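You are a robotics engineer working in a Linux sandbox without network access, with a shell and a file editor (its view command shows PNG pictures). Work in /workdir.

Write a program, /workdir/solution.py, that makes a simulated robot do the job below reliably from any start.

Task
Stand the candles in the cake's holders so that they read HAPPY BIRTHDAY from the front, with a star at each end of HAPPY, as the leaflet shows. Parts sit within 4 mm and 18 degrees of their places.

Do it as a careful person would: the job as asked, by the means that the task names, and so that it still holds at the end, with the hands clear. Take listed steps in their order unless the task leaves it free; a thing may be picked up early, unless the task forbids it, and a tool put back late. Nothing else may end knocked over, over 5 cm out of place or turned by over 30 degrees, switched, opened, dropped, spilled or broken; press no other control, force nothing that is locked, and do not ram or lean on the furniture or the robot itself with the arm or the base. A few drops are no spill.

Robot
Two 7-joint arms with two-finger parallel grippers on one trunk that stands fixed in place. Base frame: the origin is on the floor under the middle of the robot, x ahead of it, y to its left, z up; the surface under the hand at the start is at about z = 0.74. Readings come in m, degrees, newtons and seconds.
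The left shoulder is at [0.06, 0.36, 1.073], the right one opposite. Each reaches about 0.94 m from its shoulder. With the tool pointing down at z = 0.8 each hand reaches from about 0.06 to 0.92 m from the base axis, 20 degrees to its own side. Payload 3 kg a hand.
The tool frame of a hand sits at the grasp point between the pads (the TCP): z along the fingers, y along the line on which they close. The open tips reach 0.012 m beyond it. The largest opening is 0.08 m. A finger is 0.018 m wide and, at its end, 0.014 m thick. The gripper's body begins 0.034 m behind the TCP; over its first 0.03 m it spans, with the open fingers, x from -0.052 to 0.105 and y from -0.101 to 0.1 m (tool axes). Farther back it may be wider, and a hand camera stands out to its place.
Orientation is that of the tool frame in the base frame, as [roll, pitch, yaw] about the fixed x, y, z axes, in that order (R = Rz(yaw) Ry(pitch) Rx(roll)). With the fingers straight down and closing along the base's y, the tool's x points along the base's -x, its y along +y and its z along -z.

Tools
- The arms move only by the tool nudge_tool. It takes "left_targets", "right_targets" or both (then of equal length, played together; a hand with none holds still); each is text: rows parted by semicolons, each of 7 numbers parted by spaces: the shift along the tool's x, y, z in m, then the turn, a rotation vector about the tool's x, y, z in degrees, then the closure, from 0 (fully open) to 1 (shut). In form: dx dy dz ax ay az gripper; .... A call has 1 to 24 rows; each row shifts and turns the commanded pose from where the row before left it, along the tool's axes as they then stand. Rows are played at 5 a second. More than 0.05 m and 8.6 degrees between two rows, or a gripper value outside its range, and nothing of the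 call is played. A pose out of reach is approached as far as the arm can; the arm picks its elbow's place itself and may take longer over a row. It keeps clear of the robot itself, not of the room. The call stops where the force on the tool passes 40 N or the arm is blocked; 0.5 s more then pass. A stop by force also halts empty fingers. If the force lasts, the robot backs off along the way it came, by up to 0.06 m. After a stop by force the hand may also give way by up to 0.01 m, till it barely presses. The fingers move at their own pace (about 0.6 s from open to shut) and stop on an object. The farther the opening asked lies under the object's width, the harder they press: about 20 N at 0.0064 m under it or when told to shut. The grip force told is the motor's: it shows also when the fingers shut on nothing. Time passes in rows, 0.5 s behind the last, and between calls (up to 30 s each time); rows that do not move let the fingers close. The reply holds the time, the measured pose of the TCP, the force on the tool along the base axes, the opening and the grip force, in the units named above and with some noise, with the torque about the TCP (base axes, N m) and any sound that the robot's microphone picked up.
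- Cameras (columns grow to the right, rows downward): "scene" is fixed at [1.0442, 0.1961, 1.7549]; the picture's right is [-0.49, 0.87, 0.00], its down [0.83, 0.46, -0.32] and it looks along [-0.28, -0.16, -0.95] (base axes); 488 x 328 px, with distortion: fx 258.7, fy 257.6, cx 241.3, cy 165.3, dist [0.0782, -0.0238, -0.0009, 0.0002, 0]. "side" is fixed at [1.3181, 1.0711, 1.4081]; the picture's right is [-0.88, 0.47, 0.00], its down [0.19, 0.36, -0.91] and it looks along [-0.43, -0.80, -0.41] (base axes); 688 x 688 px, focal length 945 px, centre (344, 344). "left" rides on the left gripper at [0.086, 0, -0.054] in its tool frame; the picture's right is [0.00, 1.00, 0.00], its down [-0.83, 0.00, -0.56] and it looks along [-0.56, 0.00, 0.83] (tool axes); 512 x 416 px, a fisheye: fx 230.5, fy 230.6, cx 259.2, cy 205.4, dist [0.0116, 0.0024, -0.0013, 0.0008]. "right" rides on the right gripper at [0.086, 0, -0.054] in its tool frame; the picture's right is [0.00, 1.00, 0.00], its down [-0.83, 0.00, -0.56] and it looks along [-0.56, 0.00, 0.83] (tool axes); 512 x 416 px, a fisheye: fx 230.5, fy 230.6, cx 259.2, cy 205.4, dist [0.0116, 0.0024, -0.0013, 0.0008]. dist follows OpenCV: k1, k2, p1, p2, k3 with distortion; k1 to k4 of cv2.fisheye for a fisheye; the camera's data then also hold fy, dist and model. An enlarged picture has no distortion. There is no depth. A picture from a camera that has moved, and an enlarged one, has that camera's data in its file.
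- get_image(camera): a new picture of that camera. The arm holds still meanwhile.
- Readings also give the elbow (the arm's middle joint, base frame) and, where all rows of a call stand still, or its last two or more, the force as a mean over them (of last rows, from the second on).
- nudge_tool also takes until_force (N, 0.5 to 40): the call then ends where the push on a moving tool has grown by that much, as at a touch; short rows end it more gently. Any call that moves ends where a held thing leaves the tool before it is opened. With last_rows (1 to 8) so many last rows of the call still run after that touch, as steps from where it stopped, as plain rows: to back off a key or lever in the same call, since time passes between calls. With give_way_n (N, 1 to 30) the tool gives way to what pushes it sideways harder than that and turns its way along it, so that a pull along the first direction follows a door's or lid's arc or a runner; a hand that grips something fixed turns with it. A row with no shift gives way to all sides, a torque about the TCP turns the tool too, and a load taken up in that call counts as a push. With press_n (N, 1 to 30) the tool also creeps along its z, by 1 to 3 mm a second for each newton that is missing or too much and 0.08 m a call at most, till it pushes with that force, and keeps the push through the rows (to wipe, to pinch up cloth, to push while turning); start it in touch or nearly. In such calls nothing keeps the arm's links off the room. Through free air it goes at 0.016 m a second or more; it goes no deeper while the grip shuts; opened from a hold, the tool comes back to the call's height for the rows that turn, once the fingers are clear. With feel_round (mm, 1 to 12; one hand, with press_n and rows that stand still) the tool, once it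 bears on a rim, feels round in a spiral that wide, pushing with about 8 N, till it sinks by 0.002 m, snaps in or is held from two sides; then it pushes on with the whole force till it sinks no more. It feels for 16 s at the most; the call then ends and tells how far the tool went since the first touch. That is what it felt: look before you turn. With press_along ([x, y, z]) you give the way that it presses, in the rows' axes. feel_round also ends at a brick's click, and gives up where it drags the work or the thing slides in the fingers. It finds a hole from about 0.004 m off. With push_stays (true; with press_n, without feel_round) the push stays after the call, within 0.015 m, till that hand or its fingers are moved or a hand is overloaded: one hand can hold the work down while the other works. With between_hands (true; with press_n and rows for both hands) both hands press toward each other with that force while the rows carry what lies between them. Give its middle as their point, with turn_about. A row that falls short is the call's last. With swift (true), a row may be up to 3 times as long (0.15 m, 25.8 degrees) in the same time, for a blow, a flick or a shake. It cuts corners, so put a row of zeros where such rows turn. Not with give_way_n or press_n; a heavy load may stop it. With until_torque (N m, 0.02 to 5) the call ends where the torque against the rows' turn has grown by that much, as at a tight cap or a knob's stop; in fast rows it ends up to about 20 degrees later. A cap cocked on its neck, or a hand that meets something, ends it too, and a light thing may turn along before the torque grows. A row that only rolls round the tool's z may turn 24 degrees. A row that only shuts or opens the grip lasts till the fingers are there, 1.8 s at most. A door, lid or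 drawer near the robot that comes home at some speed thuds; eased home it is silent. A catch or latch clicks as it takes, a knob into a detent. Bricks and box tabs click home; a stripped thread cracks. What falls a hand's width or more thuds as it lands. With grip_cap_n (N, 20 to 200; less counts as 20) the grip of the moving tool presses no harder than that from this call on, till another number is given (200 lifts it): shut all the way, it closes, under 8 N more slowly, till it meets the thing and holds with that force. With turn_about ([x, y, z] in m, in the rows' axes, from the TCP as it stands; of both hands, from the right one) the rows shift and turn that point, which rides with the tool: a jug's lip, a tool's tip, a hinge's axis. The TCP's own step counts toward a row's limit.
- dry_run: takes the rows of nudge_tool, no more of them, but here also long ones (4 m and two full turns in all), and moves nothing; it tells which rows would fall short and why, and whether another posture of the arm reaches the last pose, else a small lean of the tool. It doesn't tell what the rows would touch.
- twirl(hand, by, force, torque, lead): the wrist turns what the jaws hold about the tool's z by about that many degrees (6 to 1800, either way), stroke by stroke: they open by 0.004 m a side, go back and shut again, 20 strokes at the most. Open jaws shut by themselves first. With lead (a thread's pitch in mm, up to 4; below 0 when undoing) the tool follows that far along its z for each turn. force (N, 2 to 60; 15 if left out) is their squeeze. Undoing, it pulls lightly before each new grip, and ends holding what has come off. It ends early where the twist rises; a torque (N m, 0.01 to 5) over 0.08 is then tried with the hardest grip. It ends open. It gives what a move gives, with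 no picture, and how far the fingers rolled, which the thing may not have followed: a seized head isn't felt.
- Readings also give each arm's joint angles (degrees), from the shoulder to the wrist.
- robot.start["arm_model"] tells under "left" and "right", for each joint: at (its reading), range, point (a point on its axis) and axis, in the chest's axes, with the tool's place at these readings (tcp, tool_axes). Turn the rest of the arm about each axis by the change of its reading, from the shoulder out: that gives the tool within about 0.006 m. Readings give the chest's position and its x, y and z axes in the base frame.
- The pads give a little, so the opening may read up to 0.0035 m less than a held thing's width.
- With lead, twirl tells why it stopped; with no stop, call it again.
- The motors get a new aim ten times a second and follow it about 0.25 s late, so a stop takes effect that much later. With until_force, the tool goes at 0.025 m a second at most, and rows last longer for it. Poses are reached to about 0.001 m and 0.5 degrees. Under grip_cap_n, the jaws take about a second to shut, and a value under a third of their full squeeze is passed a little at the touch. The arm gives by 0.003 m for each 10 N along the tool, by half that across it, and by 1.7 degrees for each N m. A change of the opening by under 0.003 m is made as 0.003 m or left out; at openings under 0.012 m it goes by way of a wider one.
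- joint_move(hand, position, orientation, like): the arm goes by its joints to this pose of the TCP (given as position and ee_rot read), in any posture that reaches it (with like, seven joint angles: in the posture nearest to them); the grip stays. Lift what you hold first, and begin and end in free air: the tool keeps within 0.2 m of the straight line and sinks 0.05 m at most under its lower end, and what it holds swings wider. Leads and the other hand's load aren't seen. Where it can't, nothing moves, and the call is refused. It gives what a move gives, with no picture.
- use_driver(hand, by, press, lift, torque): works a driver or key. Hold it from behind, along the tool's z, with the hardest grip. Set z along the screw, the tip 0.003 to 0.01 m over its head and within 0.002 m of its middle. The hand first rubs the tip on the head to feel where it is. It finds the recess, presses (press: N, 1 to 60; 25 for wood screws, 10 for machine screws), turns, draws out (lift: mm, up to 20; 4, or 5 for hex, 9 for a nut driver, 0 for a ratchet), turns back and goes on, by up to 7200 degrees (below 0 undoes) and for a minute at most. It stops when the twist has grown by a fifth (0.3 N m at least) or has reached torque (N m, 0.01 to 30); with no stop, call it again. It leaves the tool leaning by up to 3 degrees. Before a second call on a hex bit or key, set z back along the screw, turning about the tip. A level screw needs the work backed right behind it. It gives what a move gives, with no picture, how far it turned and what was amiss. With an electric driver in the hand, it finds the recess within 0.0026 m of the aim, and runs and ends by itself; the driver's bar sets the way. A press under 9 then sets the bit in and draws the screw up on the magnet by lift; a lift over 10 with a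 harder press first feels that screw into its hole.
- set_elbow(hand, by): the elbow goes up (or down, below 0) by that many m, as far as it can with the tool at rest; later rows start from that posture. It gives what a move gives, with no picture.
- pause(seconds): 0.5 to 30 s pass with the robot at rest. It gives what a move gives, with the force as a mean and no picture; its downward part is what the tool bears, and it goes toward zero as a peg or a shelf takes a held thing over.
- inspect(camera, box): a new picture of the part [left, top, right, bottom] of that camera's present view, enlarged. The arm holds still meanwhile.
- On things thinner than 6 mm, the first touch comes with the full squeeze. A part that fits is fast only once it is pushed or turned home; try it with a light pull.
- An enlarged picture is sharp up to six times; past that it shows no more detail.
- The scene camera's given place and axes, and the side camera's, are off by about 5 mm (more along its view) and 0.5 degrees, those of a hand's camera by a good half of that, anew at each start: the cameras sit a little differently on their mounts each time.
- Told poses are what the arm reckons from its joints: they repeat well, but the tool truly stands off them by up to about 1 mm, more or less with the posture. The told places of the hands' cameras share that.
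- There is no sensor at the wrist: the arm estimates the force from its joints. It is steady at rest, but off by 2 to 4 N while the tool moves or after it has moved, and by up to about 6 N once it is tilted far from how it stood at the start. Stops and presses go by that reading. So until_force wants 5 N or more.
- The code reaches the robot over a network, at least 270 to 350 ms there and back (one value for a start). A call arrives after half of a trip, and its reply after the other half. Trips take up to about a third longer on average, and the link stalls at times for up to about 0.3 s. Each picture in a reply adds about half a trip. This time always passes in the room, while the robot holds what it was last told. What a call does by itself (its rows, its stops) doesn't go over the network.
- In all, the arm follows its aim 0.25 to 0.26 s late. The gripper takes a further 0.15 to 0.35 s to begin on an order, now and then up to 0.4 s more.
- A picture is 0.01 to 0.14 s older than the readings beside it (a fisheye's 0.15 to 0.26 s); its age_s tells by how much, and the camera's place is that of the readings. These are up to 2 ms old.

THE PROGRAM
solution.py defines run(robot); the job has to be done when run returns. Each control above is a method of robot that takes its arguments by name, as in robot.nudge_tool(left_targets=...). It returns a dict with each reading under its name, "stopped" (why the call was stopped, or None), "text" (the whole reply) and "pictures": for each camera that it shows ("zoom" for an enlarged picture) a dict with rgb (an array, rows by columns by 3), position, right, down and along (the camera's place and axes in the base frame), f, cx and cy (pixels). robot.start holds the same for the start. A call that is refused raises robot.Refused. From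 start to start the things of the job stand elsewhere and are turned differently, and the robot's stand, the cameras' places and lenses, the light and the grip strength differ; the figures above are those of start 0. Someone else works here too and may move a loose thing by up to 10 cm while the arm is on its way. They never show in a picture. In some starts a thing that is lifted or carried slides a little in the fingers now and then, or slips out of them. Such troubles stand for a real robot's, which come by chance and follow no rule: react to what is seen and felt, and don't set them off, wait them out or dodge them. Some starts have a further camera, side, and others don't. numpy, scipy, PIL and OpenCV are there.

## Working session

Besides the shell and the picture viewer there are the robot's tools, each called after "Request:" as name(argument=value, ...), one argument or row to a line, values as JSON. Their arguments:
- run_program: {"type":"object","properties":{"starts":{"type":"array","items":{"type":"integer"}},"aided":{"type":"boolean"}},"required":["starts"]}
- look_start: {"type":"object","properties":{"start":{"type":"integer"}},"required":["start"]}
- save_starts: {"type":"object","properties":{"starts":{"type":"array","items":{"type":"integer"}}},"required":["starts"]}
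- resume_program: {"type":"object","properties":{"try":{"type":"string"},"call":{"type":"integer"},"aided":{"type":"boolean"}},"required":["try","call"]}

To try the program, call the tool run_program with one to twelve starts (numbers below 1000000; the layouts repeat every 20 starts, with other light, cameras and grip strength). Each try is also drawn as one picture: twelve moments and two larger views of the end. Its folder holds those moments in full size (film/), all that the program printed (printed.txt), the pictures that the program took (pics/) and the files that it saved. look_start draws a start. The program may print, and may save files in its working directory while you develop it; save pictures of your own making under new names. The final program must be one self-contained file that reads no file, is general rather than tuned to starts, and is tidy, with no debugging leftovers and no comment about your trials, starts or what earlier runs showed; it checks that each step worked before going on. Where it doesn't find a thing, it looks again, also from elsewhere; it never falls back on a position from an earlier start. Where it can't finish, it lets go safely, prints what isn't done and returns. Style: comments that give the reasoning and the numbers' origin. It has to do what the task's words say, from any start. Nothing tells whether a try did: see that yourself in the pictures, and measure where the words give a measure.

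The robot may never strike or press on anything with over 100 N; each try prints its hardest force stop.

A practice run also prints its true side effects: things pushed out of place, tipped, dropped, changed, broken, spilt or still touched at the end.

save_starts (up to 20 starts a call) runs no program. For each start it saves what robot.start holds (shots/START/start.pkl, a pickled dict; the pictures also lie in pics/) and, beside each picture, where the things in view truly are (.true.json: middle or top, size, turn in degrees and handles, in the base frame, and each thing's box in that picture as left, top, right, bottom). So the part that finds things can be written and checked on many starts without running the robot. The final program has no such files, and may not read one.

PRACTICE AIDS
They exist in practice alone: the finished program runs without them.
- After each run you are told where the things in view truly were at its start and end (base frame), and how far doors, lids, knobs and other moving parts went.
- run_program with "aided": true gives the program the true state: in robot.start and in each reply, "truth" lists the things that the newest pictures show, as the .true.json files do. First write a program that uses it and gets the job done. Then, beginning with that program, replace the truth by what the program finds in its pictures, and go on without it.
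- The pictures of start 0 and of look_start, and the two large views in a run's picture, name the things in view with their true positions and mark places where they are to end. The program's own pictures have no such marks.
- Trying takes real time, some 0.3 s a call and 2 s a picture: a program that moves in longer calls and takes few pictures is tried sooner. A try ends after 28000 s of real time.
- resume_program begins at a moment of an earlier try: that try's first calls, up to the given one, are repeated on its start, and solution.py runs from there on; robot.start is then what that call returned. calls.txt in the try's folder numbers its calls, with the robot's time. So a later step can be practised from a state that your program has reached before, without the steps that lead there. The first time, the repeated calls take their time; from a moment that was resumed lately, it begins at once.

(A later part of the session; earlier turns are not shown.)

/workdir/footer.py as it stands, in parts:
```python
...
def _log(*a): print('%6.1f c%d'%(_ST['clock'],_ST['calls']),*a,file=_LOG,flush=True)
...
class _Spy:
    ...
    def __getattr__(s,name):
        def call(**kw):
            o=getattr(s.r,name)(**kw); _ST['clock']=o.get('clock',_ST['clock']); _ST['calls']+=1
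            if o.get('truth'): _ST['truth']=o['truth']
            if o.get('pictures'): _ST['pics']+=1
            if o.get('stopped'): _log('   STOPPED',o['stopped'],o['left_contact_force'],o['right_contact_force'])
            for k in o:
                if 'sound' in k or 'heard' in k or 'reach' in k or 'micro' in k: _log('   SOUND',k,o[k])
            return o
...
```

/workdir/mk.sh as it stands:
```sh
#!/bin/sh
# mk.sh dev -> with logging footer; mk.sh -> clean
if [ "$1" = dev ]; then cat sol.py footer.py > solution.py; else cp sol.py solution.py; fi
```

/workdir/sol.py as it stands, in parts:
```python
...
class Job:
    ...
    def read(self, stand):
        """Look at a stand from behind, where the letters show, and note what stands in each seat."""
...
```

Request:
run_program(
  starts=[410,1430,400,402,404,419,401,403,405,406,407,408],
)

```text
start 410: the program ran to its end; ended at 754 s after 374 calls; force stops 0; side effects: none; picture: runs/020_start410/film.png
truly, at the start (base frame, m): birthday cake middle [0.765, -0.06, 0.779], turned 91.0 degrees; star candle middle [0.679, 0.24, 0.778], turned 90.0 degrees; letter h candle middle [0.733, -0.34, 0.778], turned 90.0 degrees; letter a candle middle [0.787, 0.172, 0.778], turned 90.0 degrees; letter p candle middle [0.787, -0.272, 0.778], turned 90.0 degrees; letter p candle middle [0.679, 0.172, 0.778], turned 90.0 degrees; letter y candle middle [0.679, -0.34, 0.778], turned 90.0 degrees; star candle middle [0.841, -0.272, 0.778], turned 90.0 degrees; letter b candle middle [0.841, 0.172, 0.778], turned 90.0 degrees; letter i candle middle [0.787, -0.34, 0.778], turned 90.0 degrees; letter r candle middle [0.733, 0.172, 0.778], turned 90.0 degrees; letter t candle middle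 [0.679, -0.272, 0.778], turned 90.0 degrees; letter h candle middle [0.787, 0.24, 0.778], turned 90.0 degrees; letter d candle middle [0.841, -0.34, 0.778], turned 90.0 degrees; letter a candle middle [0.733, -0.272, 0.778], turned 90.0 degrees; letter y candle middle [0.733, 0.24, 0.778], turned 90.0 degrees
truly, at the end (base frame, m): birthday cake middle [0.765, -0.06, 0.779], turned 91.0 degrees; star candle middle [0.734, 0.032, 0.83], turned 91.0 degrees; letter h candle middle [0.737, -0.123, 0.83], turned 91.0 degrees; letter a candle middle [0.792, 0.018, 0.83], turned 92.0 degrees; letter p candle middle [0.736, -0.061, 0.83], turned 91.0 degrees; letter p candle middle [0.735, -0.03, 0.83], turned 91.0 degrees; letter y candle middle [0.734, 0.001, 0.83], turned 91.0 degrees; star candle middle [0.737, -0.154, 0.83], turned 91.0 degrees; letter b candle middle [0.796, -0.168, 0.83], turned 91.0 degrees; letter i candle middle [0.795, -0.137, 0.83], turned 91.0 degrees; letter r candle middle [0.794, -0.107, 0.83], turned 91.0 degrees; letter t candle middle [0.794, -0.075, 0.83], turned 91.0 degrees; letter h candle middle [0.793, -0.044, 0.83], turned 91.0 degrees; letter d candle middle [0.792, -0.013, 0.83], turned 91.0 degrees; letter a candle middle [0.736, -0.092, 0.83], turned 91.0 degrees; letter y candle middle [0.791, 0.049, 0.83], turned 91.0 degrees
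The cake reads HAPPY BIRTHDAY.

start 1430: the program ran to its end; ended at 751 s after 374 calls; force stops 0; side effects: none; picture: runs/020_start1430/film.png
truly, at the start (base frame, m): birthday cake middle [0.765, -0.06, 0.779], turned 91.0 degrees; star candle middle [0.679, 0.24, 0.778], turned 90.0 degrees; letter h candle middle [0.733, -0.34, 0.778], turned 90.0 degrees; letter a candle middle [0.787, 0.172, 0.778], turned 90.0 degrees; letter p candle middle [0.787, -0.272, 0.778], turned 90.0 degrees; letter p candle middle [0.679, 0.172, 0.778], turned 90.0 degrees; letter y candle middle [0.679, -0.34, 0.778], turned 90.0 degrees; star candle middle [0.841, -0.272, 0.778], turned 90.0 degrees; letter b candle middle [0.841, 0.172, 0.778], turned 90.0 degrees; letter i candle middle [0.787, -0.34, 0.778], turned 90.0 degrees; letter r candle middle [0.733, 0.172, 0.778], turned 90.0 degrees; letter t candle middle [0.679, -0.272, 0.778], turned 90.0 degrees; letter h candle middle [0.787, 0.24, 0.778], turned 90.0 degrees; letter d candle middle [0.841, -0.34, 0.778], turned 90.0 degrees; letter a candle middle [0.733, -0.272, 0.778], turned 90.0 degrees; letter y candle middle [0.733, 0.24, 0.778], turned 90.0 degrees
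truly, at the end (base frame, m): birthday cake middle [0.765, -0.06, 0.779], turned 91.0 degrees; star candle middle [0.734, 0.032, 0.83], turned 90.0 degrees; letter h candle middle [0.736, -0.123, 0.83], turned 90.0 degrees; letter a candle middle [0.791, 0.018, 0.83], turned 91.0 degrees; letter p candle middle [0.735, -0.061, 0.83], turned 90.0 degrees; letter p candle middle [0.735, -0.03, 0.83], turned 90.0 degrees; letter y candle middle [0.734, 0.001, 0.83], turned 92.0 degrees; star candle middle [0.736, -0.153, 0.83], turned 90.0 degrees; letter b candle middle [0.795, -0.168, 0.83], turned 90.0 degrees; letter i candle middle [0.794, -0.137, 0.83], turned 91.0 degrees; letter r candle middle [0.794, -0.106, 0.83], turned 90.0 degrees; letter t candle middle [0.793, -0.075, 0.83], turned 92.0 degrees; letter h candle middle [0.792, -0.044, 0.83], turned 90.0 degrees; letter d candle middle [0.792, -0.013, 0.83], turned 90.0 degrees; letter a candle middle [0.736, -0.092, 0.83], turned 91.0 degrees; letter y candle middle [0.791, 0.049, 0.83], turned 90.0 degrees
The cake reads HAPPY BIRTHDAY.

start 400: the program ran to its end; ended at 698 s after 355 calls; force stops 0; side effects: none; picture: runs/020_start400/film.png
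truly, at the start (base frame, m): birthday cake middle [0.738, 0.097, 0.779], turned 90.0 degrees; star candle middle [0.679, 0.39, 0.778], turned 90.0 degrees; letter h candle middle [0.733, -0.19, 0.778], turned 90.0 degrees; letter a candle middle [0.787, 0.322, 0.778], turned 90.0 degrees; letter p candle middle [0.787, -0.122, 0.778], turned 90.0 degrees; letter p candle middle [0.679, 0.322, 0.778], turned 90.0 degrees; letter y candle middle [0.679, -0.19, 0.778], turned 90.0 degrees; star candle middle [0.841, -0.122, 0.778], turned 90.0 degrees; letter b candle middle [0.841, 0.322, 0.778], turned 90.0 degrees; letter i candle middle [0.787, -0.19, 0.778], turned 90.0 degrees; letter r candle middle [0.733, 0.322, 0.778], turned 90.0 degrees; letter t candle middle [0.679, -0.122, 0.778], turned 90.0 degrees; letter h candle middle [0.787, 0.39, 0.778], turned 90.0 degrees; letter d candle middle [0.841, -0.19, 0.778], turned 90.0 degrees; letter a candle middle [0.733, -0.122, 0.778], turned 90.0 degrees; letter y candle middle [0.733, 0.39, 0.778], turned 90.0 degrees
truly, at the end (base frame, m): birthday cake middle [0.738, 0.097, 0.779], turned 90.0 degrees; star candle middle [0.709, 0.189, 0.83], turned 90.0 degrees; letter h candle middle [0.708, 0.035, 0.83], turned 90.0 degrees; letter a candle middle [0.766, 0.174, 0.83], turned 90.0 degrees; letter p candle middle [0.708, 0.097, 0.83], turned 90.0 degrees; letter p candle middle [0.709, 0.127, 0.83], turned 89.0 degrees; letter y candle middle [0.709, 0.158, 0.83], turned 90.0 degrees; star candle middle [0.708, 0.004, 0.83], turned 91.0 degrees; letter b candle middle [0.765, -0.012, 0.83], turned 91.0 degrees; letter i candle middle [0.766, 0.019, 0.83], turned 91.0 degrees; letter r candle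 middle [0.766, 0.05, 0.83], turned 90.0 degrees; letter t candle middle [0.766, 0.081, 0.83], turned 89.0 degrees; letter h candle middle [0.766, 0.112, 0.83], turned 89.0 degrees; letter d candle middle [0.766, 0.143, 0.83], turned 90.0 degrees; letter a candle middle [0.708, 0.066, 0.83], turned 90.0 degrees; letter y candle middle [0.767, 0.205, 0.83], turned 89.0 degrees
The cake reads HAPPY BIRTHDAY.

start 402: the program ran to its end; ended at 719 s after 355 calls; force stops 0; side effects: none; picture: runs/020_start402/film.png
truly, at the start (base frame, m): birthday cake middle [0.731, 0.102, 0.779], turned 86.0 degrees; star candle middle [0.623, 0.389, 0.778], turned 92.0 degrees; letter h candle middle [0.683, -0.19, 0.778], turned 90.0 degrees; letter a candle middle [0.733, 0.323, 0.778], turned 92.0 degrees; letter p candle middle [0.737, -0.122, 0.778], turned 90.0 degrees; letter p candle middle [0.625, 0.32, 0.778], turned 92.0 degrees; letter y candle middle [0.629, -0.19, 0.778], turned 90.0 degrees; star candle middle [0.791, -0.122, 0.778], turned 90.0 degrees; letter b candle middle [0.787, 0.325, 0.778], turned 92.0 degrees; letter i candle middle [0.737, -0.19, 0.778], turned 90.0 degrees; letter r candle middle [0.679, 0.322, 0.778], turned 92.0 degrees; letter t candle middle [0.629, -0.122, 0.778], turned 90.0 degrees; letter h candle middle [0.731, 0.391, 0.778], turned 92.0 degrees; letter d candle middle [0.791, -0.19, 0.778], turned 90.0 degrees; letter a candle middle [0.683, -0.122, 0.778], turned 90.0 degrees; letter y candle middle [0.677, 0.39, 0.778], turned 92.0 degrees
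truly, at the end (base frame, m): birthday cake middle [0.732, 0.102, 0.779], turned 86.0 degrees; star candle middle [0.709, 0.197, 0.83], turned 86.0 degrees; letter h candle middle [0.697, 0.043, 0.83], turned 86.0 degrees; letter a candle middle [0.765, 0.178, 0.83], turned 86.0 degrees; letter p candle middle [0.702, 0.104, 0.83], turned 86.0 degrees; letter p candle middle [0.704, 0.135, 0.83], turned 86.0 degrees; letter y candle middle [0.706, 0.166, 0.83], turned 87.0 degrees; star candle middle [0.695, 0.012, 0.83], turned 86.0 degrees; letter b candle middle [0.752, -0.008, 0.83], turned 86.0 degrees; letter i candle middle [0.754, 0.023, 0.83], turned 86.0 degrees; letter r candle middle [0.756, 0.054, 0.83], turned 86.0 degrees; letter t candle middle [0.758, 0.085, 0.83], turned 86.0 degrees; letter h candle middle [0.761, 0.116, 0.83], turned 87.0 degrees; letter d candle middle [0.763, 0.147, 0.83], turned 86.0 degrees; letter a candle middle [0.7, 0.073, 0.83], turned 86.0 degrees; letter y candle middle [0.767, 0.209, 0.83], turned 86.0 degrees
The cake reads HAPPY BIRTHDAY.

start 404: the program ran to its end; ended at 718 s after 355 calls; force stops 0; side effects: none; picture: runs/020_start404/film.png
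truly, at the start (base frame, m): birthday cake middle [0.702, 0.091, 0.779], turned 91.0 degrees; star candle middle [0.629, 0.39, 0.778], turned 90.0 degrees; letter h candle middle [0.683, -0.19, 0.778], turned 90.0 degrees; letter a candle middle [0.737, 0.322, 0.778], turned 90.0 degrees; letter p candle middle [0.737, -0.122, 0.778], turned 90.0 degrees; letter p candle middle [0.629, 0.322, 0.778], turned 90.0 degrees; letter y candle middle [0.629, -0.19, 0.778], turned 90.0 degrees; star candle middle [0.791, -0.122, 0.778], turned 90.0 degrees; letter b candle middle [0.791, 0.322, 0.778], turned 90.0 degrees; letter i candle middle [0.737, -0.19, 0.778], turned 90.0 degrees; letter r candle middle [0.683, 0.322, 0.778], turned 90.0 degrees; letter t candle middle [0.629, -0.122, 0.778], turned 90.0 degrees; letter h candle middle [0.737, 0.39, 0.778], turned 90.0 degrees; letter d candle middle [0.791, -0.19, 0.778], turned 90.0 degrees; letter a candle middle [0.683, -0.122, 0.778], turned 90.0 degrees; letter y candle middle [0.683, 0.39, 0.778], turned 90.0 degrees
truly, at the end (base frame, m): birthday cake middle [0.702, 0.091, 0.779], turned 91.0 degrees; star candle middle [0.67, 0.183, 0.83], turned 91.0 degrees; letter h candle middle [0.673, 0.028, 0.83], turned 90.0 degrees; letter a candle middle [0.728, 0.169, 0.83], turned 91.0 degrees; letter p candle middle [0.672, 0.09, 0.83], turned 90.0 degrees; letter p candle middle [0.671, 0.121, 0.83], turned 92.0 degrees; letter y candle middle [0.671, 0.152, 0.83], turned 91.0 degrees; star candle middle [0.674, -0.003, 0.83], turned 91.0 degrees; letter b candle middle [0.732, -0.017, 0.83], turned 92.0 degrees; letter i candle middle [0.731, 0.014, 0.83], turned 92.0 degrees; letter r candle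 middle [0.73, 0.045, 0.83], turned 91.0 degrees; letter t candle middle [0.73, 0.076, 0.83], turned 91.0 degrees; letter h candle middle [0.73, 0.107, 0.83], turned 92.0 degrees; letter d candle middle [0.729, 0.138, 0.83], turned 91.0 degrees; letter a candle middle [0.672, 0.06, 0.83], turned 90.0 degrees; letter y candle middle [0.728, 0.2, 0.83], turned 91.0 degrees
The cake reads HAPPY BIRTHDAY.

start 419: the program ran to its end; ended at 656 s after 335 calls; force stops 0; side effects: none; picture: runs/020_start419/film.png
truly, at the start (base frame, m): birthday cake middle [0.724, 0.049, 0.779], turned 89.0 degrees; star candle middle [0.629, 0.34, 0.778], turned 90.0 degrees; letter h candle middle [0.683, -0.234, 0.778], turned 89.0 degrees; letter a candle middle [0.737, 0.272, 0.778], turned 90.0 degrees; letter p candle middle [0.738, -0.166, 0.778], turned 89.0 degrees; letter p candle middle [0.629, 0.272, 0.778], turned 90.0 degrees; letter y candle middle [0.629, -0.233, 0.778], turned 89.0 degrees; star candle middle [0.792, -0.166, 0.778], turned 89.0 degrees; letter b candle middle [0.791, 0.272, 0.778], turned 90.0 degrees; letter i candle middle [0.737, -0.234, 0.778], turned 89.0 degrees; letter r candle middle [0.683, 0.272, 0.778], turned 90.0 degrees; letter t candle middle [0.63, -0.165, 0.778], turned 89.0 degrees; letter h candle middle [0.737, 0.34, 0.778], turned 90.0 degrees; letter d candle middle [0.791, -0.234, 0.778], turned 89.0 degrees; letter a candle middle [0.684, -0.165, 0.778], turned 89.0 degrees; letter y candle middle [0.683, 0.34, 0.778], turned 90.0 degrees
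truly, at the end (base frame, m): birthday cake middle [0.724, 0.049, 0.779], turned 89.0 degrees; star candle middle [0.695, 0.143, 0.83], turned 89.0 degrees; letter h candle middle [0.693, -0.012, 0.83], turned 89.0 degrees; letter a candle middle [0.753, 0.127, 0.83], turned 90.0 degrees; letter p candle middle [0.694, 0.049, 0.83], turned 90.0 degrees; letter p candle middle [0.694, 0.081, 0.83], turned 88.0 degrees; letter y candle middle [0.695, 0.112, 0.83], turned 88.0 degrees; star candle middle [0.693, -0.043, 0.83], turned 89.0 degrees; letter b candle middle [0.75, -0.059, 0.83], turned 89.0 degrees; letter i candle middle [0.751, -0.029, 0.83], turned 90.0 degrees; letter r candle middle [0.751, 0.002, 0.83], turned 89.0 degrees; letter t candle middle [0.752, 0.034, 0.83], turned 89.0 degrees; letter h candle middle [0.752, 0.065, 0.83], turned 89.0 degrees; letter d candle middle [0.753, 0.096, 0.83], turned 89.0 degrees; letter a candle middle [0.694, 0.019, 0.83], turned 89.0 degrees; letter y candle middle [0.753, 0.158, 0.83], turned 89.0 degrees
The cake reads HAPPY BIRTHDAY.

start 401: the program ran to its end; ended at 719 s after 340 calls; force stops 0; side effects: none; picture: runs/020_start401/film.png
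truly, at the start (base frame, m): birthday cake middle [0.623, 0.001, 0.779], turned 92.0 degrees; star candle middle [0.529, 0.29, 0.778], turned 90.0 degrees; letter h candle middle [0.583, -0.29, 0.778], turned 90.0 degrees; letter a candle middle [0.637, 0.222, 0.778], turned 90.0 degrees; letter p candle middle [0.637, -0.222, 0.778], turned 90.0 degrees; letter p candle middle [0.529, 0.222, 0.778], turned 90.0 degrees; letter y candle middle [0.529, -0.29, 0.778], turned 90.0 degrees; star candle middle [0.691, -0.222, 0.778], turned 90.0 degrees; letter b candle middle [0.691, 0.222, 0.778], turned 90.0 degrees; letter i candle middle [0.637, -0.29, 0.778], turned 90.0 degrees; letter r candle middle [0.583, 0.222, 0.778], turned 90.0 degrees; letter t candle middle [0.529, -0.222, 0.778], turned 90.0 degrees; letter h candle middle [0.637, 0.29, 0.778], turned 90.0 degrees; letter d candle middle [0.691, -0.29, 0.778], turned 90.0 degrees; letter a candle middle [0.583, -0.222, 0.778], turned 90.0 degrees; letter y candle middle [0.583, 0.29, 0.778], turned 90.0 degrees
truly, at the end (base frame, m): birthday cake middle [0.625, -0.001, 0.779], turned 92.0 degrees; star candle middle [0.591, 0.09, 0.83], turned 92.0 degrees; letter h candle middle [0.597, -0.064, 0.83], turned 91.0 degrees; letter a candle middle [0.65, 0.077, 0.83], turned 92.0 degrees; letter p candle middle [0.595, -0.002, 0.83], turned 90.0 degrees; letter p candle middle [0.594, 0.029, 0.83], turned 92.0 degrees; letter y candle middle [0.593, 0.059, 0.83], turned 91.0 degrees; star candle middle [0.599, -0.095, 0.83], turned 92.0 degrees; letter b candle middle [0.657, -0.108, 0.83], turned 92.0 degrees; letter i candle middle [0.656, -0.077, 0.83], turned 92.0 degrees; letter r candle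 middle [0.654, -0.046, 0.83], turned 92.0 degrees; letter t candle middle [0.654, -0.016, 0.83], turned 92.0 degrees; letter h candle middle [0.652, 0.016, 0.83], turned 92.0 degrees; letter d candle middle [0.651, 0.046, 0.83], turned 91.0 degrees; letter a candle middle [0.596, -0.033, 0.83], turned 91.0 degrees; letter y candle middle [0.649, 0.109, 0.83], turned 92.0 degrees
The cake reads HAPPY BIRTHDAY.

start 403: the program ran to its end; ended at 672 s after 337 calls; force stops 0; side effects: none; picture: runs/020_start403/film.png
truly, at the start (base frame, m): birthday cake middle [0.626, 0.052, 0.779], turned 93.0 degrees; star candle middle [0.579, 0.34, 0.778], turned 90.0 degrees; letter h candle middle [0.633, -0.24, 0.778], turned 90.0 degrees; letter a candle middle [0.687, 0.272, 0.778], turned 90.0 degrees; letter p candle middle [0.687, -0.172, 0.778], turned 90.0 degrees; letter p candle middle [0.579, 0.272, 0.778], turned 90.0 degrees; letter y candle middle [0.579, -0.24, 0.778], turned 90.0 degrees; star candle middle [0.741, -0.172, 0.778], turned 90.0 degrees; letter b candle middle [0.741, 0.272, 0.778], turned 90.0 degrees; letter i candle middle [0.687, -0.24, 0.778], turned 90.0 degrees; letter r candle middle [0.633, 0.272, 0.778], turned 90.0 degrees; letter t candle middle [0.579, -0.172, 0.778], turned 90.0 degrees; letter h candle middle [0.687, 0.34, 0.778], turned 90.0 degrees; letter d candle middle [0.741, -0.24, 0.778], turned 90.0 degrees; letter a candle middle [0.633, -0.172, 0.778], turned 90.0 degrees; letter y candle middle [0.633, 0.34, 0.778], turned 90.0 degrees
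truly, at the end (base frame, m): birthday cake middle [0.626, 0.052, 0.779], turned 93.0 degrees; star candle middle [0.592, 0.143, 0.83], turned 93.0 degrees; letter h candle middle [0.6, -0.011, 0.83], turned 94.0 degrees; letter a candle middle [0.65, 0.131, 0.83], turned 92.0 degrees; letter p candle middle [0.597, 0.05, 0.83], turned 94.0 degrees; letter p candle middle [0.595, 0.081, 0.83], turned 92.0 degrees; letter y candle middle [0.594, 0.112, 0.83], turned 95.0 degrees; star candle middle [0.601, -0.042, 0.83], turned 93.0 degrees; letter b candle middle [0.66, -0.055, 0.83], turned 92.0 degrees; letter i candle middle [0.658, -0.024, 0.83], turned 94.0 degrees; letter r candle middle [0.657, 0.007, 0.83], turned 92.0 degrees; letter t candle middle [0.655, 0.038, 0.83], turned 94.0 degrees; letter h candle middle [0.654, 0.069, 0.83], turned 92.0 degrees; letter d candle middle [0.652, 0.1, 0.83], turned 93.0 degrees; letter a candle middle [0.598, 0.019, 0.83], turned 94.0 degrees; letter y candle middle [0.649, 0.162, 0.83], turned 93.0 degrees
The cake reads HAPPY BIRTHDAY.

start 405: the program ran to its end; ended at 694 s after 337 calls; force stops 0; side effects: none; picture: runs/020_start405/film.png
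truly, at the start (base frame, m): birthday cake middle [0.673, 0.055, 0.779], turned 86.0 degrees; star candle middle [0.579, 0.34, 0.778], turned 90.0 degrees; letter h candle middle [0.633, -0.24, 0.778], turned 90.0 degrees; letter a candle middle [0.687, 0.272, 0.778], turned 90.0 degrees; letter p candle middle [0.687, -0.172, 0.778], turned 90.0 degrees; letter p candle middle [0.579, 0.272, 0.778], turned 90.0 degrees; letter y candle middle [0.579, -0.24, 0.778], turned 90.0 degrees; star candle middle [0.741, -0.172, 0.778], turned 90.0 degrees; letter b candle middle [0.741, 0.272, 0.778], turned 90.0 degrees; letter i candle middle [0.687, -0.24, 0.778], turned 90.0 degrees; letter r candle middle [0.633, 0.272, 0.778], turned 90.0 degrees; letter t candle middle [0.579, -0.172, 0.778], turned 90.0 degrees; letter h candle middle [0.687, 0.34, 0.778], turned 90.0 degrees; letter d candle middle [0.741, -0.24, 0.778], turned 90.0 degrees; letter a candle middle [0.633, -0.172, 0.778], turned 90.0 degrees; letter y candle middle [0.633, 0.34, 0.778], turned 90.0 degrees
truly, at the end (base frame, m): birthday cake middle [0.673, 0.055, 0.779], turned 86.0 degrees; star candle middle [0.649, 0.15, 0.83], turned 86.0 degrees; letter h candle middle [0.639, -0.005, 0.83], turned 85.0 degrees; letter a candle middle [0.706, 0.13, 0.83], turned 86.0 degrees; letter p candle middle [0.643, 0.057, 0.83], turned 85.0 degrees; letter p candle middle [0.645, 0.088, 0.83], turned 87.0 degrees; letter y candle middle [0.648, 0.119, 0.83], turned 87.0 degrees; star candle middle [0.638, -0.036, 0.83], turned 87.0 degrees; letter b candle middle [0.694, -0.055, 0.83], turned 87.0 degrees; letter i candle middle [0.697, -0.024, 0.83], turned 87.0 degrees; letter r candle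 middle [0.699, 0.007, 0.83], turned 86.0 degrees; letter t candle middle [0.7, 0.038, 0.83], turned 87.0 degrees; letter h candle middle [0.702, 0.069, 0.83], turned 86.0 degrees; letter d candle middle [0.704, 0.1, 0.83], turned 87.0 degrees; letter a candle middle [0.641, 0.026, 0.83], turned 87.0 degrees; letter y candle middle [0.708, 0.162, 0.83], turned 86.0 degrees
The cake reads HAPPY BIRTHDAY.

start 406: the program ran to its end; ended at 686 s after 339 calls; force stops 0; side effects: none; picture: runs/020_start406/film.png
truly, at the start (base frame, m): birthday cake middle [0.645, -0.052, 0.779], turned 92.0 degrees; star candle middle [0.579, 0.24, 0.778], turned 90.0 degrees; letter h candle middle [0.633, -0.34, 0.778], turned 90.0 degrees; letter a candle middle [0.687, 0.172, 0.778], turned 90.0 degrees; letter p candle middle [0.687, -0.272, 0.778], turned 90.0 degrees; letter p candle middle [0.579, 0.172, 0.778], turned 90.0 degrees; letter y candle middle [0.579, -0.34, 0.778], turned 90.0 degrees; star candle middle [0.741, -0.272, 0.778], turned 90.0 degrees; letter b candle middle [0.741, 0.172, 0.778], turned 90.0 degrees; letter i candle middle [0.687, -0.34, 0.778], turned 90.0 degrees; letter r candle middle [0.633, 0.172, 0.778], turned 90.0 degrees; letter t candle middle [0.579, -0.272, 0.778], turned 90.0 degrees; letter h candle middle [0.687, 0.24, 0.778], turned 90.0 degrees; letter d candle middle [0.741, -0.34, 0.778], turned 90.0 degrees; letter a candle middle [0.633, -0.272, 0.778], turned 90.0 degrees; letter y candle middle [0.633, 0.24, 0.778], turned 90.0 degrees
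truly, at the end (base frame, m): birthday cake middle [0.645, -0.052, 0.779], turned 92.0 degrees; star candle middle [0.613, 0.04, 0.83], turned 92.0 degrees; letter h candle middle [0.617, -0.115, 0.83], turned 92.0 degrees; letter a candle middle [0.671, 0.026, 0.83], turned 91.0 degrees; letter p candle middle [0.615, -0.053, 0.83], turned 92.0 degrees; letter p candle middle [0.615, -0.022, 0.83], turned 93.0 degrees; letter y candle middle [0.613, 0.009, 0.83], turned 92.0 degrees; star candle middle [0.618, -0.146, 0.83], turned 92.0 degrees; letter b candle middle [0.676, -0.16, 0.83], turned 92.0 degrees; letter i candle middle [0.675, -0.129, 0.83], turned 92.0 degrees; letter r candle middle [0.675, -0.098, 0.83], turned 92.0 degrees; letter t candle middle [0.673, -0.067, 0.83], turned 92.0 degrees; letter h candle middle [0.672, -0.036, 0.83], turned 92.0 degrees; letter d candle middle [0.672, -0.005, 0.83], turned 91.0 degrees; letter a candle middle [0.616, -0.084, 0.83], turned 91.0 degrees; letter y candle middle [0.67, 0.057, 0.83], turned 91.0 degrees
The cake reads HAPPY BIRTHDAY.

start 407: the program ran to its end; ended at 680 s after 339 calls; force stops 0; side effects: none; picture: runs/020_start407/film.png
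truly, at the start (base frame, m): birthday cake middle [0.607, 0.111, 0.779], turned 90.0 degrees; star candle middle [0.529, 0.39, 0.778], turned 90.0 degrees; letter h candle middle [0.583, -0.19, 0.778], turned 90.0 degrees; letter a candle middle [0.637, 0.322, 0.778], turned 90.0 degrees; letter p candle middle [0.637, -0.122, 0.778], turned 90.0 degrees; letter p candle middle [0.529, 0.322, 0.778], turned 90.0 degrees; letter y candle middle [0.529, -0.19, 0.778], turned 90.0 degrees; star candle middle [0.691, -0.122, 0.778], turned 90.0 degrees; letter b candle middle [0.691, 0.322, 0.778], turned 90.0 degrees; letter i candle middle [0.637, -0.19, 0.778], turned 90.0 degrees; letter r candle middle [0.583, 0.322, 0.778], turned 90.0 degrees; letter t candle middle [0.529, -0.122, 0.778], turned 90.0 degrees; letter h candle middle [0.637, 0.39, 0.778], turned 90.0 degrees; letter d candle middle [0.691, -0.19, 0.778], turned 90.0 degrees; letter a candle middle [0.583, -0.122, 0.778], turned 90.0 degrees; letter y candle middle [0.583, 0.39, 0.778], turned 90.0 degrees
truly, at the end (base frame, m): birthday cake middle [0.607, 0.111, 0.779], turned 90.0 degrees; star candle middle [0.577, 0.204, 0.83], turned 90.0 degrees; letter h candle middle [0.577, 0.049, 0.83], turned 90.0 degrees; letter a candle middle [0.635, 0.189, 0.83], turned 90.0 degrees; letter p candle middle [0.577, 0.111, 0.83], turned 90.0 degrees; letter p candle middle [0.577, 0.142, 0.83], turned 90.0 degrees; letter y candle middle [0.577, 0.173, 0.83], turned 90.0 degrees; star candle middle [0.577, 0.018, 0.83], turned 90.0 degrees; letter b candle middle [0.634, 0.003, 0.83], turned 90.0 degrees; letter i candle middle [0.635, 0.034, 0.83], turned 89.0 degrees; letter r candle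 middle [0.635, 0.065, 0.83], turned 90.0 degrees; letter t candle middle [0.635, 0.096, 0.83], turned 90.0 degrees; letter h candle middle [0.635, 0.127, 0.83], turned 90.0 degrees; letter d candle middle [0.635, 0.158, 0.83], turned 90.0 degrees; letter a candle middle [0.577, 0.08, 0.83], turned 91.0 degrees; letter y candle middle [0.635, 0.22, 0.83], turned 90.0 degrees
The cake reads HAPPY BIRTHDAY.

start 408: the program ran to its end; ended at 688 s after 336 calls; force stops 0; side effects: none; picture: runs/020_start408/film.png
truly, at the start (base frame, m): birthday cake middle [0.601, -0.098, 0.779], turned 84.0 degrees; star candle middle [0.529, 0.19, 0.778], turned 90.0 degrees; letter h candle middle [0.583, -0.39, 0.778], turned 90.0 degrees; letter a candle middle [0.637, 0.122, 0.778], turned 90.0 degrees; letter p candle middle [0.637, -0.322, 0.778], turned 90.0 degrees; letter p candle middle [0.529, 0.122, 0.778], turned 90.0 degrees; letter y candle middle [0.529, -0.39, 0.778], turned 90.0 degrees; star candle middle [0.691, -0.322, 0.778], turned 90.0 degrees; letter b candle middle [0.691, 0.122, 0.778], turned 90.0 degrees; letter i candle middle [0.637, -0.39, 0.778], turned 90.0 degrees; letter r candle middle [0.583, 0.122, 0.778], turned 90.0 degrees; letter t candle middle [0.529, -0.322, 0.778], turned 90.0 degrees; letter h candle middle [0.637, 0.19, 0.778], turned 90.0 degrees; letter d candle middle [0.691, -0.39, 0.778], turned 90.0 degrees; letter a candle middle [0.583, -0.322, 0.778], turned 90.0 degrees; letter y candle middle [0.583, 0.19, 0.778], turned 90.0 degrees
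truly, at the end (base frame, m): birthday cake middle [0.601, -0.098, 0.779], turned 84.0 degrees; star candle middle [0.582, -0.002, 0.83], turned 83.0 degrees; letter h candle middle [0.565, -0.156, 0.83], turned 84.0 degrees; letter a candle middle [0.637, -0.024, 0.83], turned 84.0 degrees; letter p candle middle [0.571, -0.095, 0.83], turned 84.0 degrees; letter p candle middle [0.574, -0.064, 0.83], turned 85.0 degrees; letter y candle middle [0.578, -0.033, 0.83], turned 84.0 degrees; star candle middle [0.561, -0.187, 0.83], turned 84.0 degrees; letter b candle middle [0.616, -0.209, 0.83], turned 84.0 degrees; letter i candle middle [0.62, -0.178, 0.83], turned 83.0 degrees; letter r candle middle [0.623, -0.147, 0.83], turned 83.0 degrees; letter t candle middle [0.627, -0.116, 0.83], turned 84.0 degrees; letter h candle middle [0.63, -0.086, 0.83], turned 83.0 degrees; letter d candle middle [0.634, -0.055, 0.83], turned 84.0 degrees; letter a candle middle [0.568, -0.125, 0.83], turned 83.0 degrees; letter y candle middle [0.64, 0.007, 0.83], turned 84.0 degrees
The cake reads HAPPY BIRTHDAY.
```

```bash
cd /workdir; ls runs/020_start401 runs/020_start401/film | head -40; cat runs/020_start401/printed.txt; head -5 runs/020_start401/calls.txt | cut -c1-260; grep -n -i "stop" runs/020_start401/calls.txt | cut -c1-260 | head; for d in runs/020_*; do echo $d $(grep -c -i "stop" $d/calls.txt) $(grep -c until_force $d/calls.txt); done
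```

```text
runs/020_start401:
calls.txt
film
film.png
pics
printed.txt
solution.py

runs/020_start401/film:
00_0s.png
01_25s.png
02_54s.png
03_91s.png
04_151s.png
05_187s.png
06_235s.png
07_297s.png
08_369s.png
09_485s.png
10_598s.png
11_719s.png
The cake reads HAPPY BIRTHDAY.
1 3.5 s nudge_tool
2 5.6 s nudge_tool
3 9.7 s nudge_tool
4 11.7 s nudge_tool
5 15.6 s nudge_tool
runs/020_start1430 0 0
runs/020_start400 0 0
runs/020_start401 0 0
runs/020_start402 0 0
runs/020_start403 0 0
runs/020_start404 0 0
runs/020_start405 0 0
runs/020_start406 0 0
runs/020_start407 0 0
runs/020_start408 0 0
runs/020_start410 0 0
runs/020_start419 0 0
```

View /workdir/runs/020_start401/film.png

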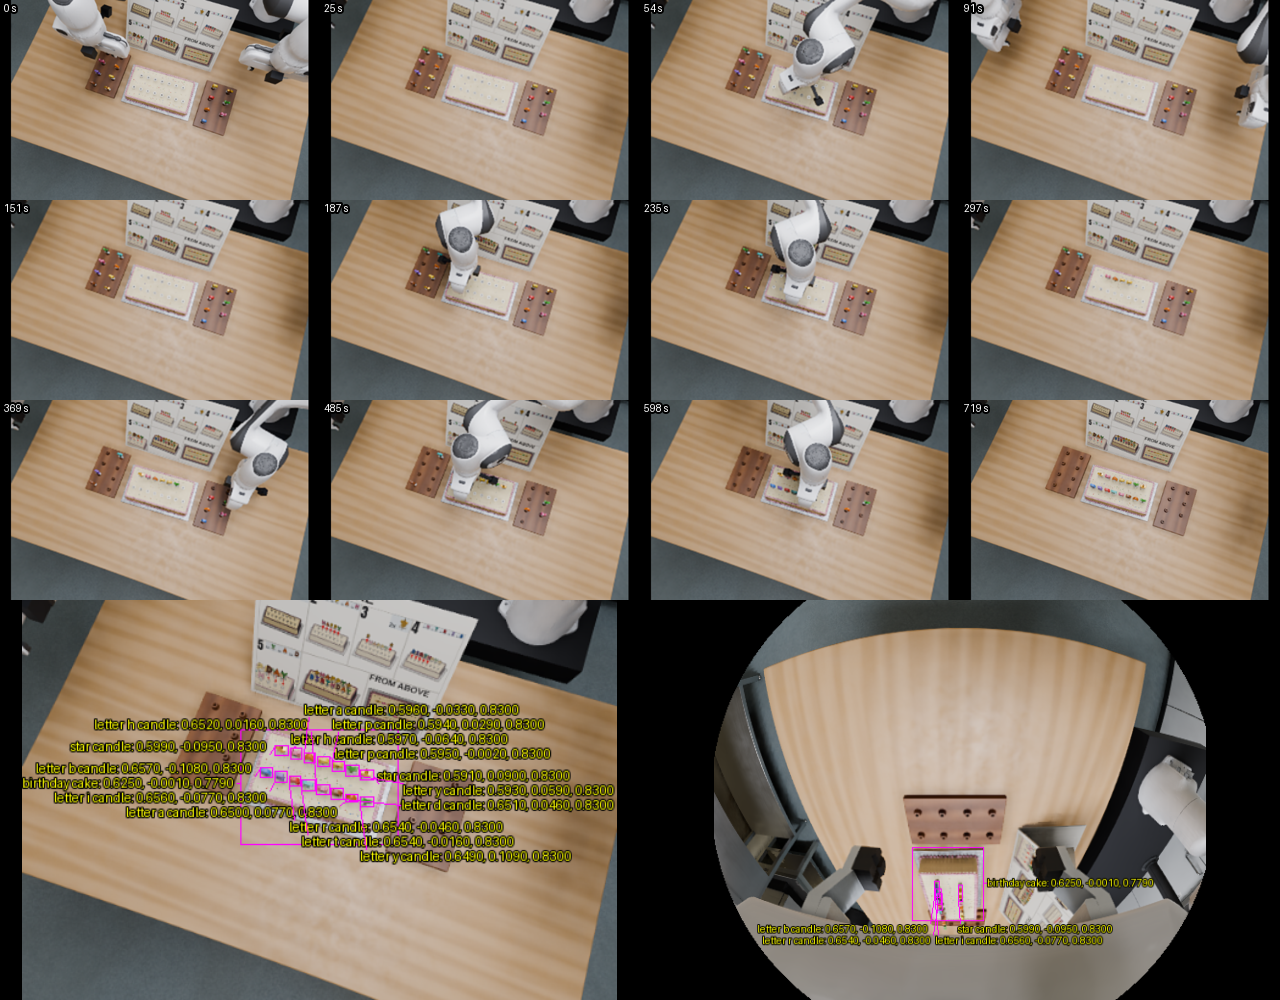

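```bash
cd /workdir; python3 - <<'E'
s=open('footer.py').read()
if 'CAKE-TRUTH' not in s:
    s=s.replace("            if o.get('truth'): _ST['truth']=o['truth']\n","""            if o.get('truth'):
                _ST['truth']=o['truth']
                c=[(t['centre'],t['yaw']) for t in o['truth'] if 'cake' in t['name']]
                if c and c!=_ST.get('ck'): _ST['ck']=c; _log('   CAKE-TRUTH',c)
""")
    open('footer.py','w').write(s)
E
./mk.sh dev
```

```text
(no output)
```

Request:
run_program(
  starts=[401],
  aided=true,
)

```text
start 401: the program ran to its end; ended at 705 s after 337 calls; force stops 0; side effects: none; picture: runs/021_start401/film.png
truly, at the start (base frame, m): birthday cake middle [0.623, 0.001, 0.779], turned 92.0 degrees; star candle middle [0.529, 0.29, 0.778], turned 90.0 degrees; letter h candle middle [0.583, -0.29, 0.778], turned 90.0 degrees; letter a candle middle [0.637, 0.222, 0.778], turned 90.0 degrees; letter p candle middle [0.637, -0.222, 0.778], turned 90.0 degrees; letter p candle middle [0.529, 0.222, 0.778], turned 90.0 degrees; letter y candle middle [0.529, -0.29, 0.778], turned 90.0 degrees; star candle middle [0.691, -0.222, 0.778], turned 90.0 degrees; letter b candle middle [0.691, 0.222, 0.778], turned 90.0 degrees; letter i candle middle [0.637, -0.29, 0.778], turned 90.0 degrees; letter r candle middle [0.583, 0.222, 0.778], turned 90.0 degrees; letter t candle middle [0.529, -0.222, 0.778], turned 90.0 degrees; letter h candle middle [0.637, 0.29, 0.778], turned 90.0 degrees; letter d candle middle [0.691, -0.29, 0.778], turned 90.0 degrees; letter a candle middle [0.583, -0.222, 0.778], turned 90.0 degrees; letter y candle middle [0.583, 0.29, 0.778], turned 90.0 degrees
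truly, at the end (base frame, m): birthday cake middle [0.624, 0.0, 0.779], turned 92.0 degrees; star candle middle [0.59, 0.092, 0.83], turned 92.0 degrees; letter h candle middle [0.596, -0.063, 0.83], turned 92.0 degrees; letter a candle middle [0.649, 0.079, 0.83], turned 92.0 degrees; letter p candle middle [0.594, -0.001, 0.83], turned 91.0 degrees; letter p candle middle [0.593, 0.03, 0.83], turned 92.0 degrees; letter y candle middle [0.592, 0.061, 0.83], turned 93.0 degrees; star candle middle [0.598, -0.094, 0.83], turned 93.0 degrees; letter b candle middle [0.656, -0.107, 0.83], turned 92.0 degrees; letter i candle middle [0.655, -0.076, 0.83], turned 92.0 degrees; letter r candle middle [0.654, -0.045, 0.83], turned 92.0 degrees; letter t candle middle [0.653, -0.014, 0.83], turned 92.0 degrees; letter h candle middle [0.651, 0.017, 0.83], turned 92.0 degrees; letter d candle middle [0.65, 0.048, 0.83], turned 91.0 degrees; letter a candle middle [0.595, -0.032, 0.83], turned 92.0 degrees; letter y candle middle [0.647, 0.11, 0.83], turned 92.0 degrees
The cake reads HAPPY BIRTHDAY.
```

```bash
cd /workdir; ./mk.sh; python3 summ.py 021; grep -E "CAKE-TRUTH|LEG|grip|calib" runs/021_start401/log.txt | cut -c1-170; paste <(awk '{print $1,$2,$4}' runs/020_start401/calls.txt) <(awk '{print $1,$2,$4}' runs/021_start401/calls.txt) | awk '$3!=$6{print; n++} n>3{exit}'
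```

```text
021_start401 legs 15 find 0.45 stand 0.30 firm 0.49 askew+0.06 far 0.38  704.5 c337 end 123 pics, real 468 s cpu 90
      163.0 c51   stand 0.41 [3.7 0.2 0.0 0.0 0.0 -0.2]
      181.2 c62   find A 0.59 [-3.3 1.0 0.0 0.0 0.0 -0.7] err [0.3 2.3 0. ] yaw 0.1 tilt 0 pic 22
      368.6 c164   grip askew 0.57 slid 0.59 firm 0.59 [-0.0 -0.3 -2.3 -0.1 0.1 0.0] err [-0.7 -2.6 -0.2] yaw 0.6 tilt 1 w 0.0077
   3.5 c1    CAKE-TRUTH [([0.623, 0.001, 0.779], 92.0)]
  62.8 c22 calib left [-0.1 0.8 3.4 0.4 0.0 -0.1] cake [-4.6 -2.0 0.0 0.0 0.0 0.3]
  88.2 c31 calib right [2.9 4.6 -6.3 0.1 0.1 0.2] cake [2.3 0.9 0.0 0.0 0.0 -0.4]
 134.7 c40 LEG ('H', 'right', 'R1', 'C1', 0, np.float64(1.0))
 163.0 c52   grip askew 0.50 slid 0.50 firm 0.50 [-0.0 0.4 -0.2 0.1 0.1 0.0] err [-0.2  2.6  0. ] yaw 0.2 tilt 0 w 0.0075
 167.3 c55   grip askew 0.51 slid 0.51 firm 0.51 [-0.1 -0.1 0.1 0.2 0.1 -0.1] err [-0.1  2.5 -0.3] yaw 0.1 tilt 1 w 0.0075
 177.2 c60 LEG ('A', 'right', 'R5', 'C2', 0, np.float64(1.0))
 193.6 c70   grip askew 0.59 slid 0.57 firm 0.57 [0.0 0.4 -0.1 0.1 -0.1 0.2] err [-0.2  2.6 -0.1] yaw -0.2 tilt 0 w 0.0075
 198.0 c73   grip askew 0.60 slid 0.56 firm 0.59 [-0.0 -0.2 0.1 -0.0 -0.0 0.0] err [-0.1  1.6 -0.1] yaw 0.3 tilt 0 w 0.0075
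 207.5 c78 LEG ('P', 'right', 'R6', 'C3', 0, np.float64(1.1))
 224.4 c88   grip askew 0.54 slid 0.54 firm 0.54 [0.1 0.5 -0.1 0.2 -0.2 0.4] err [-0.4  1.6  0.2] yaw 1.3 tilt 1 w 0.0075
 228.8 c91   grip askew 0.55 slid 0.52 firm 0.52 [-0.0 -0.1 0.1 0.1 -0.1 0.3] err [0.3 1.2 0.3] yaw 1.2 tilt 1 w 0.0075
 238.8 c96 LEG ('P', 'left', 'L0', 'C4', 0, np.float64(0.9))
 265.2 c108   grip askew 0.55 slid 0.54 firm 0.54 [0.0 0.0 0.0 -0.1 -0.1 0.0] err [-0.6 -1.7 -0.2] yaw -0.2 tilt 0 w 0.0077
 269.8 c111   grip askew 0.55 slid 0.55 firm 0.55 [0.0 -0.0 0.0 -0.0 -0.0 -0.0] err [-0.9 -1.6  0.1] yaw 0.2 tilt 0 w 0.0077
 279.6 c116 LEG ('Y', 'right', 'R0', 'C5', 0, np.float64(1.0))
 302.0 c127   grip askew 0.55 slid 0.55 firm 0.55 [-0.1 0.2 0.1 0.5 0.2 -0.1] err [0.2 1.4 0.6] yaw -0.1 tilt 0 w 0.0077
 306.1 c130   grip askew 0.51 slid 0.51 firm 0.50 [-0.1 0.0 -0.0 0.0 0.2 -0.2] err [0.6 1.2 0.4] yaw -0.4 tilt 0 w 0.0077
 312.2 c132    CAKE-TRUTH [([0.624, 0.001, 0.779], 92.0)]
 315.5 c135 LEG ('*', 'right', 'R7', 'C0', 0, np.float64(1.1))
 333.0 c145   grip askew 0.56 slid 0.55 firm 0.56 [-0.0 0.2 -0.1 0.1 0.1 -0.3] err [0.2 1.7 0.5] yaw -0.2 tilt 1 w 0.0077
 337.2 c148   grip askew 0.58 slid 0.57 firm 0.57 [-0.1 -0.1 0.1 0.0 0.2 -0.3] err [-0.3  1.2 -0.1] yaw -0.4 tilt 0 w 0.0077
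 346.8 c153 LEG ('*', 'left', 'L4', 'C6', 0, np.float64(0.9))
 368.6 c164   grip askew 0.57 slid 0.59 firm 0.59 [-0.0 -0.3 -2.3 -0.1 0.1 0.0] err [-0.7 -2.6 -0.2] yaw 0.6 tilt 1 w 0.0077
 373.0 c167   grip askew 0.56 slid 0.58 firm 0.58 [0.0 0.2 0.1 -0.0 0.0 0.1] err [-0.4 -2.4 -0.2] yaw 0.3 tilt 0 w 0.0077
 382.4 c172 LEG ('B', 'left', 'L3', 'C7', 0, np.float64(1.2))
 400.1 c182   grip askew 0.60 slid 0.59 firm 0.59 [0.1 -0.0 -0.0 -0.0 -0.1 0.2] err [-0.7 -2.1  0.4] yaw 0.5 tilt 0 w 0.0075
 404.1 c185   grip askew 0.60 slid 0.60 firm 0.60 [0.0 -0.0 -0.0 -0.1 -0.1 0.1] err [-1.1 -2.3 -0.4] yaw 0.7 tilt 0 w 0.0075
 413.1 c190 LEG ('I', 'right', 'R2', 'C8', 0, np.float64(1.1))
 435.9 c201   grip askew 0.53 slid 0.53 firm 0.53 [-0.1 0.3 -0.1 0.3 0.1 0.1] err [0.3 2.5 0.4] yaw 0.4 tilt 0 w 0.0077
 440.3 c204   grip askew 0.56 slid 0.56 firm 0.55 [-0.1 -0.1 0.1 -0.0 0.2 0.1] err [ 0.   2.1 -0.4] yaw 0.4 tilt 1 w 0.0075
 446.3 c206    CAKE-TRUTH [([0.624, 0.0, 0.779], 92.0)]
 449.8 c209 LEG ('R', 'left', 'L1', 'C9', 0, np.float64(1.1))
 472.1 c220   grip askew 0.58 slid 0.58 firm 0.58 [-0.0 -0.3 -0.0 -0.1 0.0 0.1] err [-0.8 -1.8  0.5] yaw 0.5 tilt 0 w 0.0075
 476.1 c223   grip askew 0.58 slid 0.58 firm 0.58 [0.0 0.3 0.1 0.1 -0.0 0.1] err [-1.3 -1.7 -0.2] yaw 0.1 tilt 0 w 0.0075
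 485.5 c228 LEG ('T', 'right', 'R4', 'C10', 0, np.float64(1.0))
 508.9 c239   grip askew 0.57 slid 0.57 firm 0.57 [-0.2 -0.5 0.3 -0.2 0.2 0.5] err [0.1 1.6 0.5] yaw 0.3 tilt 0 w 0.0075
 513.1 c242   grip askew 0.54 slid 0.54 firm 0.54 [0.0 0.4 -0.2 0.1 0.2 0.2] err [0.1 1.6 0.2] yaw 0.5 tilt 0 w 0.0075
 522.5 c247 LEG ('H', 'left', 'L6', 'C11', 0, np.float64(1.1))
 545.4 c258   grip askew 0.54 slid 0.54 firm 0.54 [-0.1 0.0 -0.1 0.2 0.1 -0.1] err [-0.9 -1.8  0.7] yaw -0.0 tilt 1 w 0.0075
 549.7 c261   grip askew 0.58 slid 0.57 firm 0.57 [0.0 0.0 -0.0 0.0 -0.0 0.0] err [-1.  -2.6 -0.2] yaw -0.6 tilt 1 w 0.0075
 559.1 c266 LEG ('D', 'right', 'R3', 'C12', 0, np.float64(1.2))
 582.4 c277   grip askew 0.56 slid 0.54 firm 0.53 [-0.1 0.1 0.0 -0.1 0.2 0.2] err [-0.1  2.1  0.5] yaw 1.1 tilt 0 w 0.0075
 586.6 c280   grip askew 0.55 slid 0.53 firm 0.49 [-0.0 -0.2 0.0 -0.3 0.1 0.3] err [ 0.1  2.  -0. ] yaw 1.4 tilt 1 w 0.0075
 596.1 c285 LEG ('A', 'left', 'L2', 'C13', 0, np.float64(1.1))
 618.7 c296   grip askew 0.57 slid 0.57 firm 0.57 [0.0 -0.4 -0.2 -0.1 0.1 0.0] err [-0.5 -2.4 -0. ] yaw -0.2 tilt 0 w 0.0075
 623.1 c299   grip askew 0.59 slid 0.59 firm 0.59 [0.0 0.2 0.1 0.1 -0.0 -0.1] err [-1.3 -1.9  0.2] yaw 0.2 tilt 0 w 0.0075
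 632.7 c304 LEG ('Y', 'left', 'L5', 'C14', 0, np.float64(1.0))
 649.8 c314   grip askew 0.56 slid 0.55 firm 0.55 [-0.0 -0.3 -0.1 -0.1 0.1 0.0] err [-0.4 -2.8  0.5] yaw 0.5 tilt 1 w 0.0075
 654.1 c317   grip askew 0.54 slid 0.54 firm 0.54 [-0.0 0.2 0.1 0.1 0.0 -0.0] err [-0.3 -2.5 -0.1] yaw 0.5 tilt 1 w 0.0075
 663.6 c322 LEG None
 704.5 c337 LEG None
60 187.2 nudge_tool	60 177.7 inspect
61 187.6 inspect	61 181.2 nudge_tool
62 191.0 nudge_tool	62 181.7 inspect
63 191.4 inspect	63 183.5 nudge_tool
```

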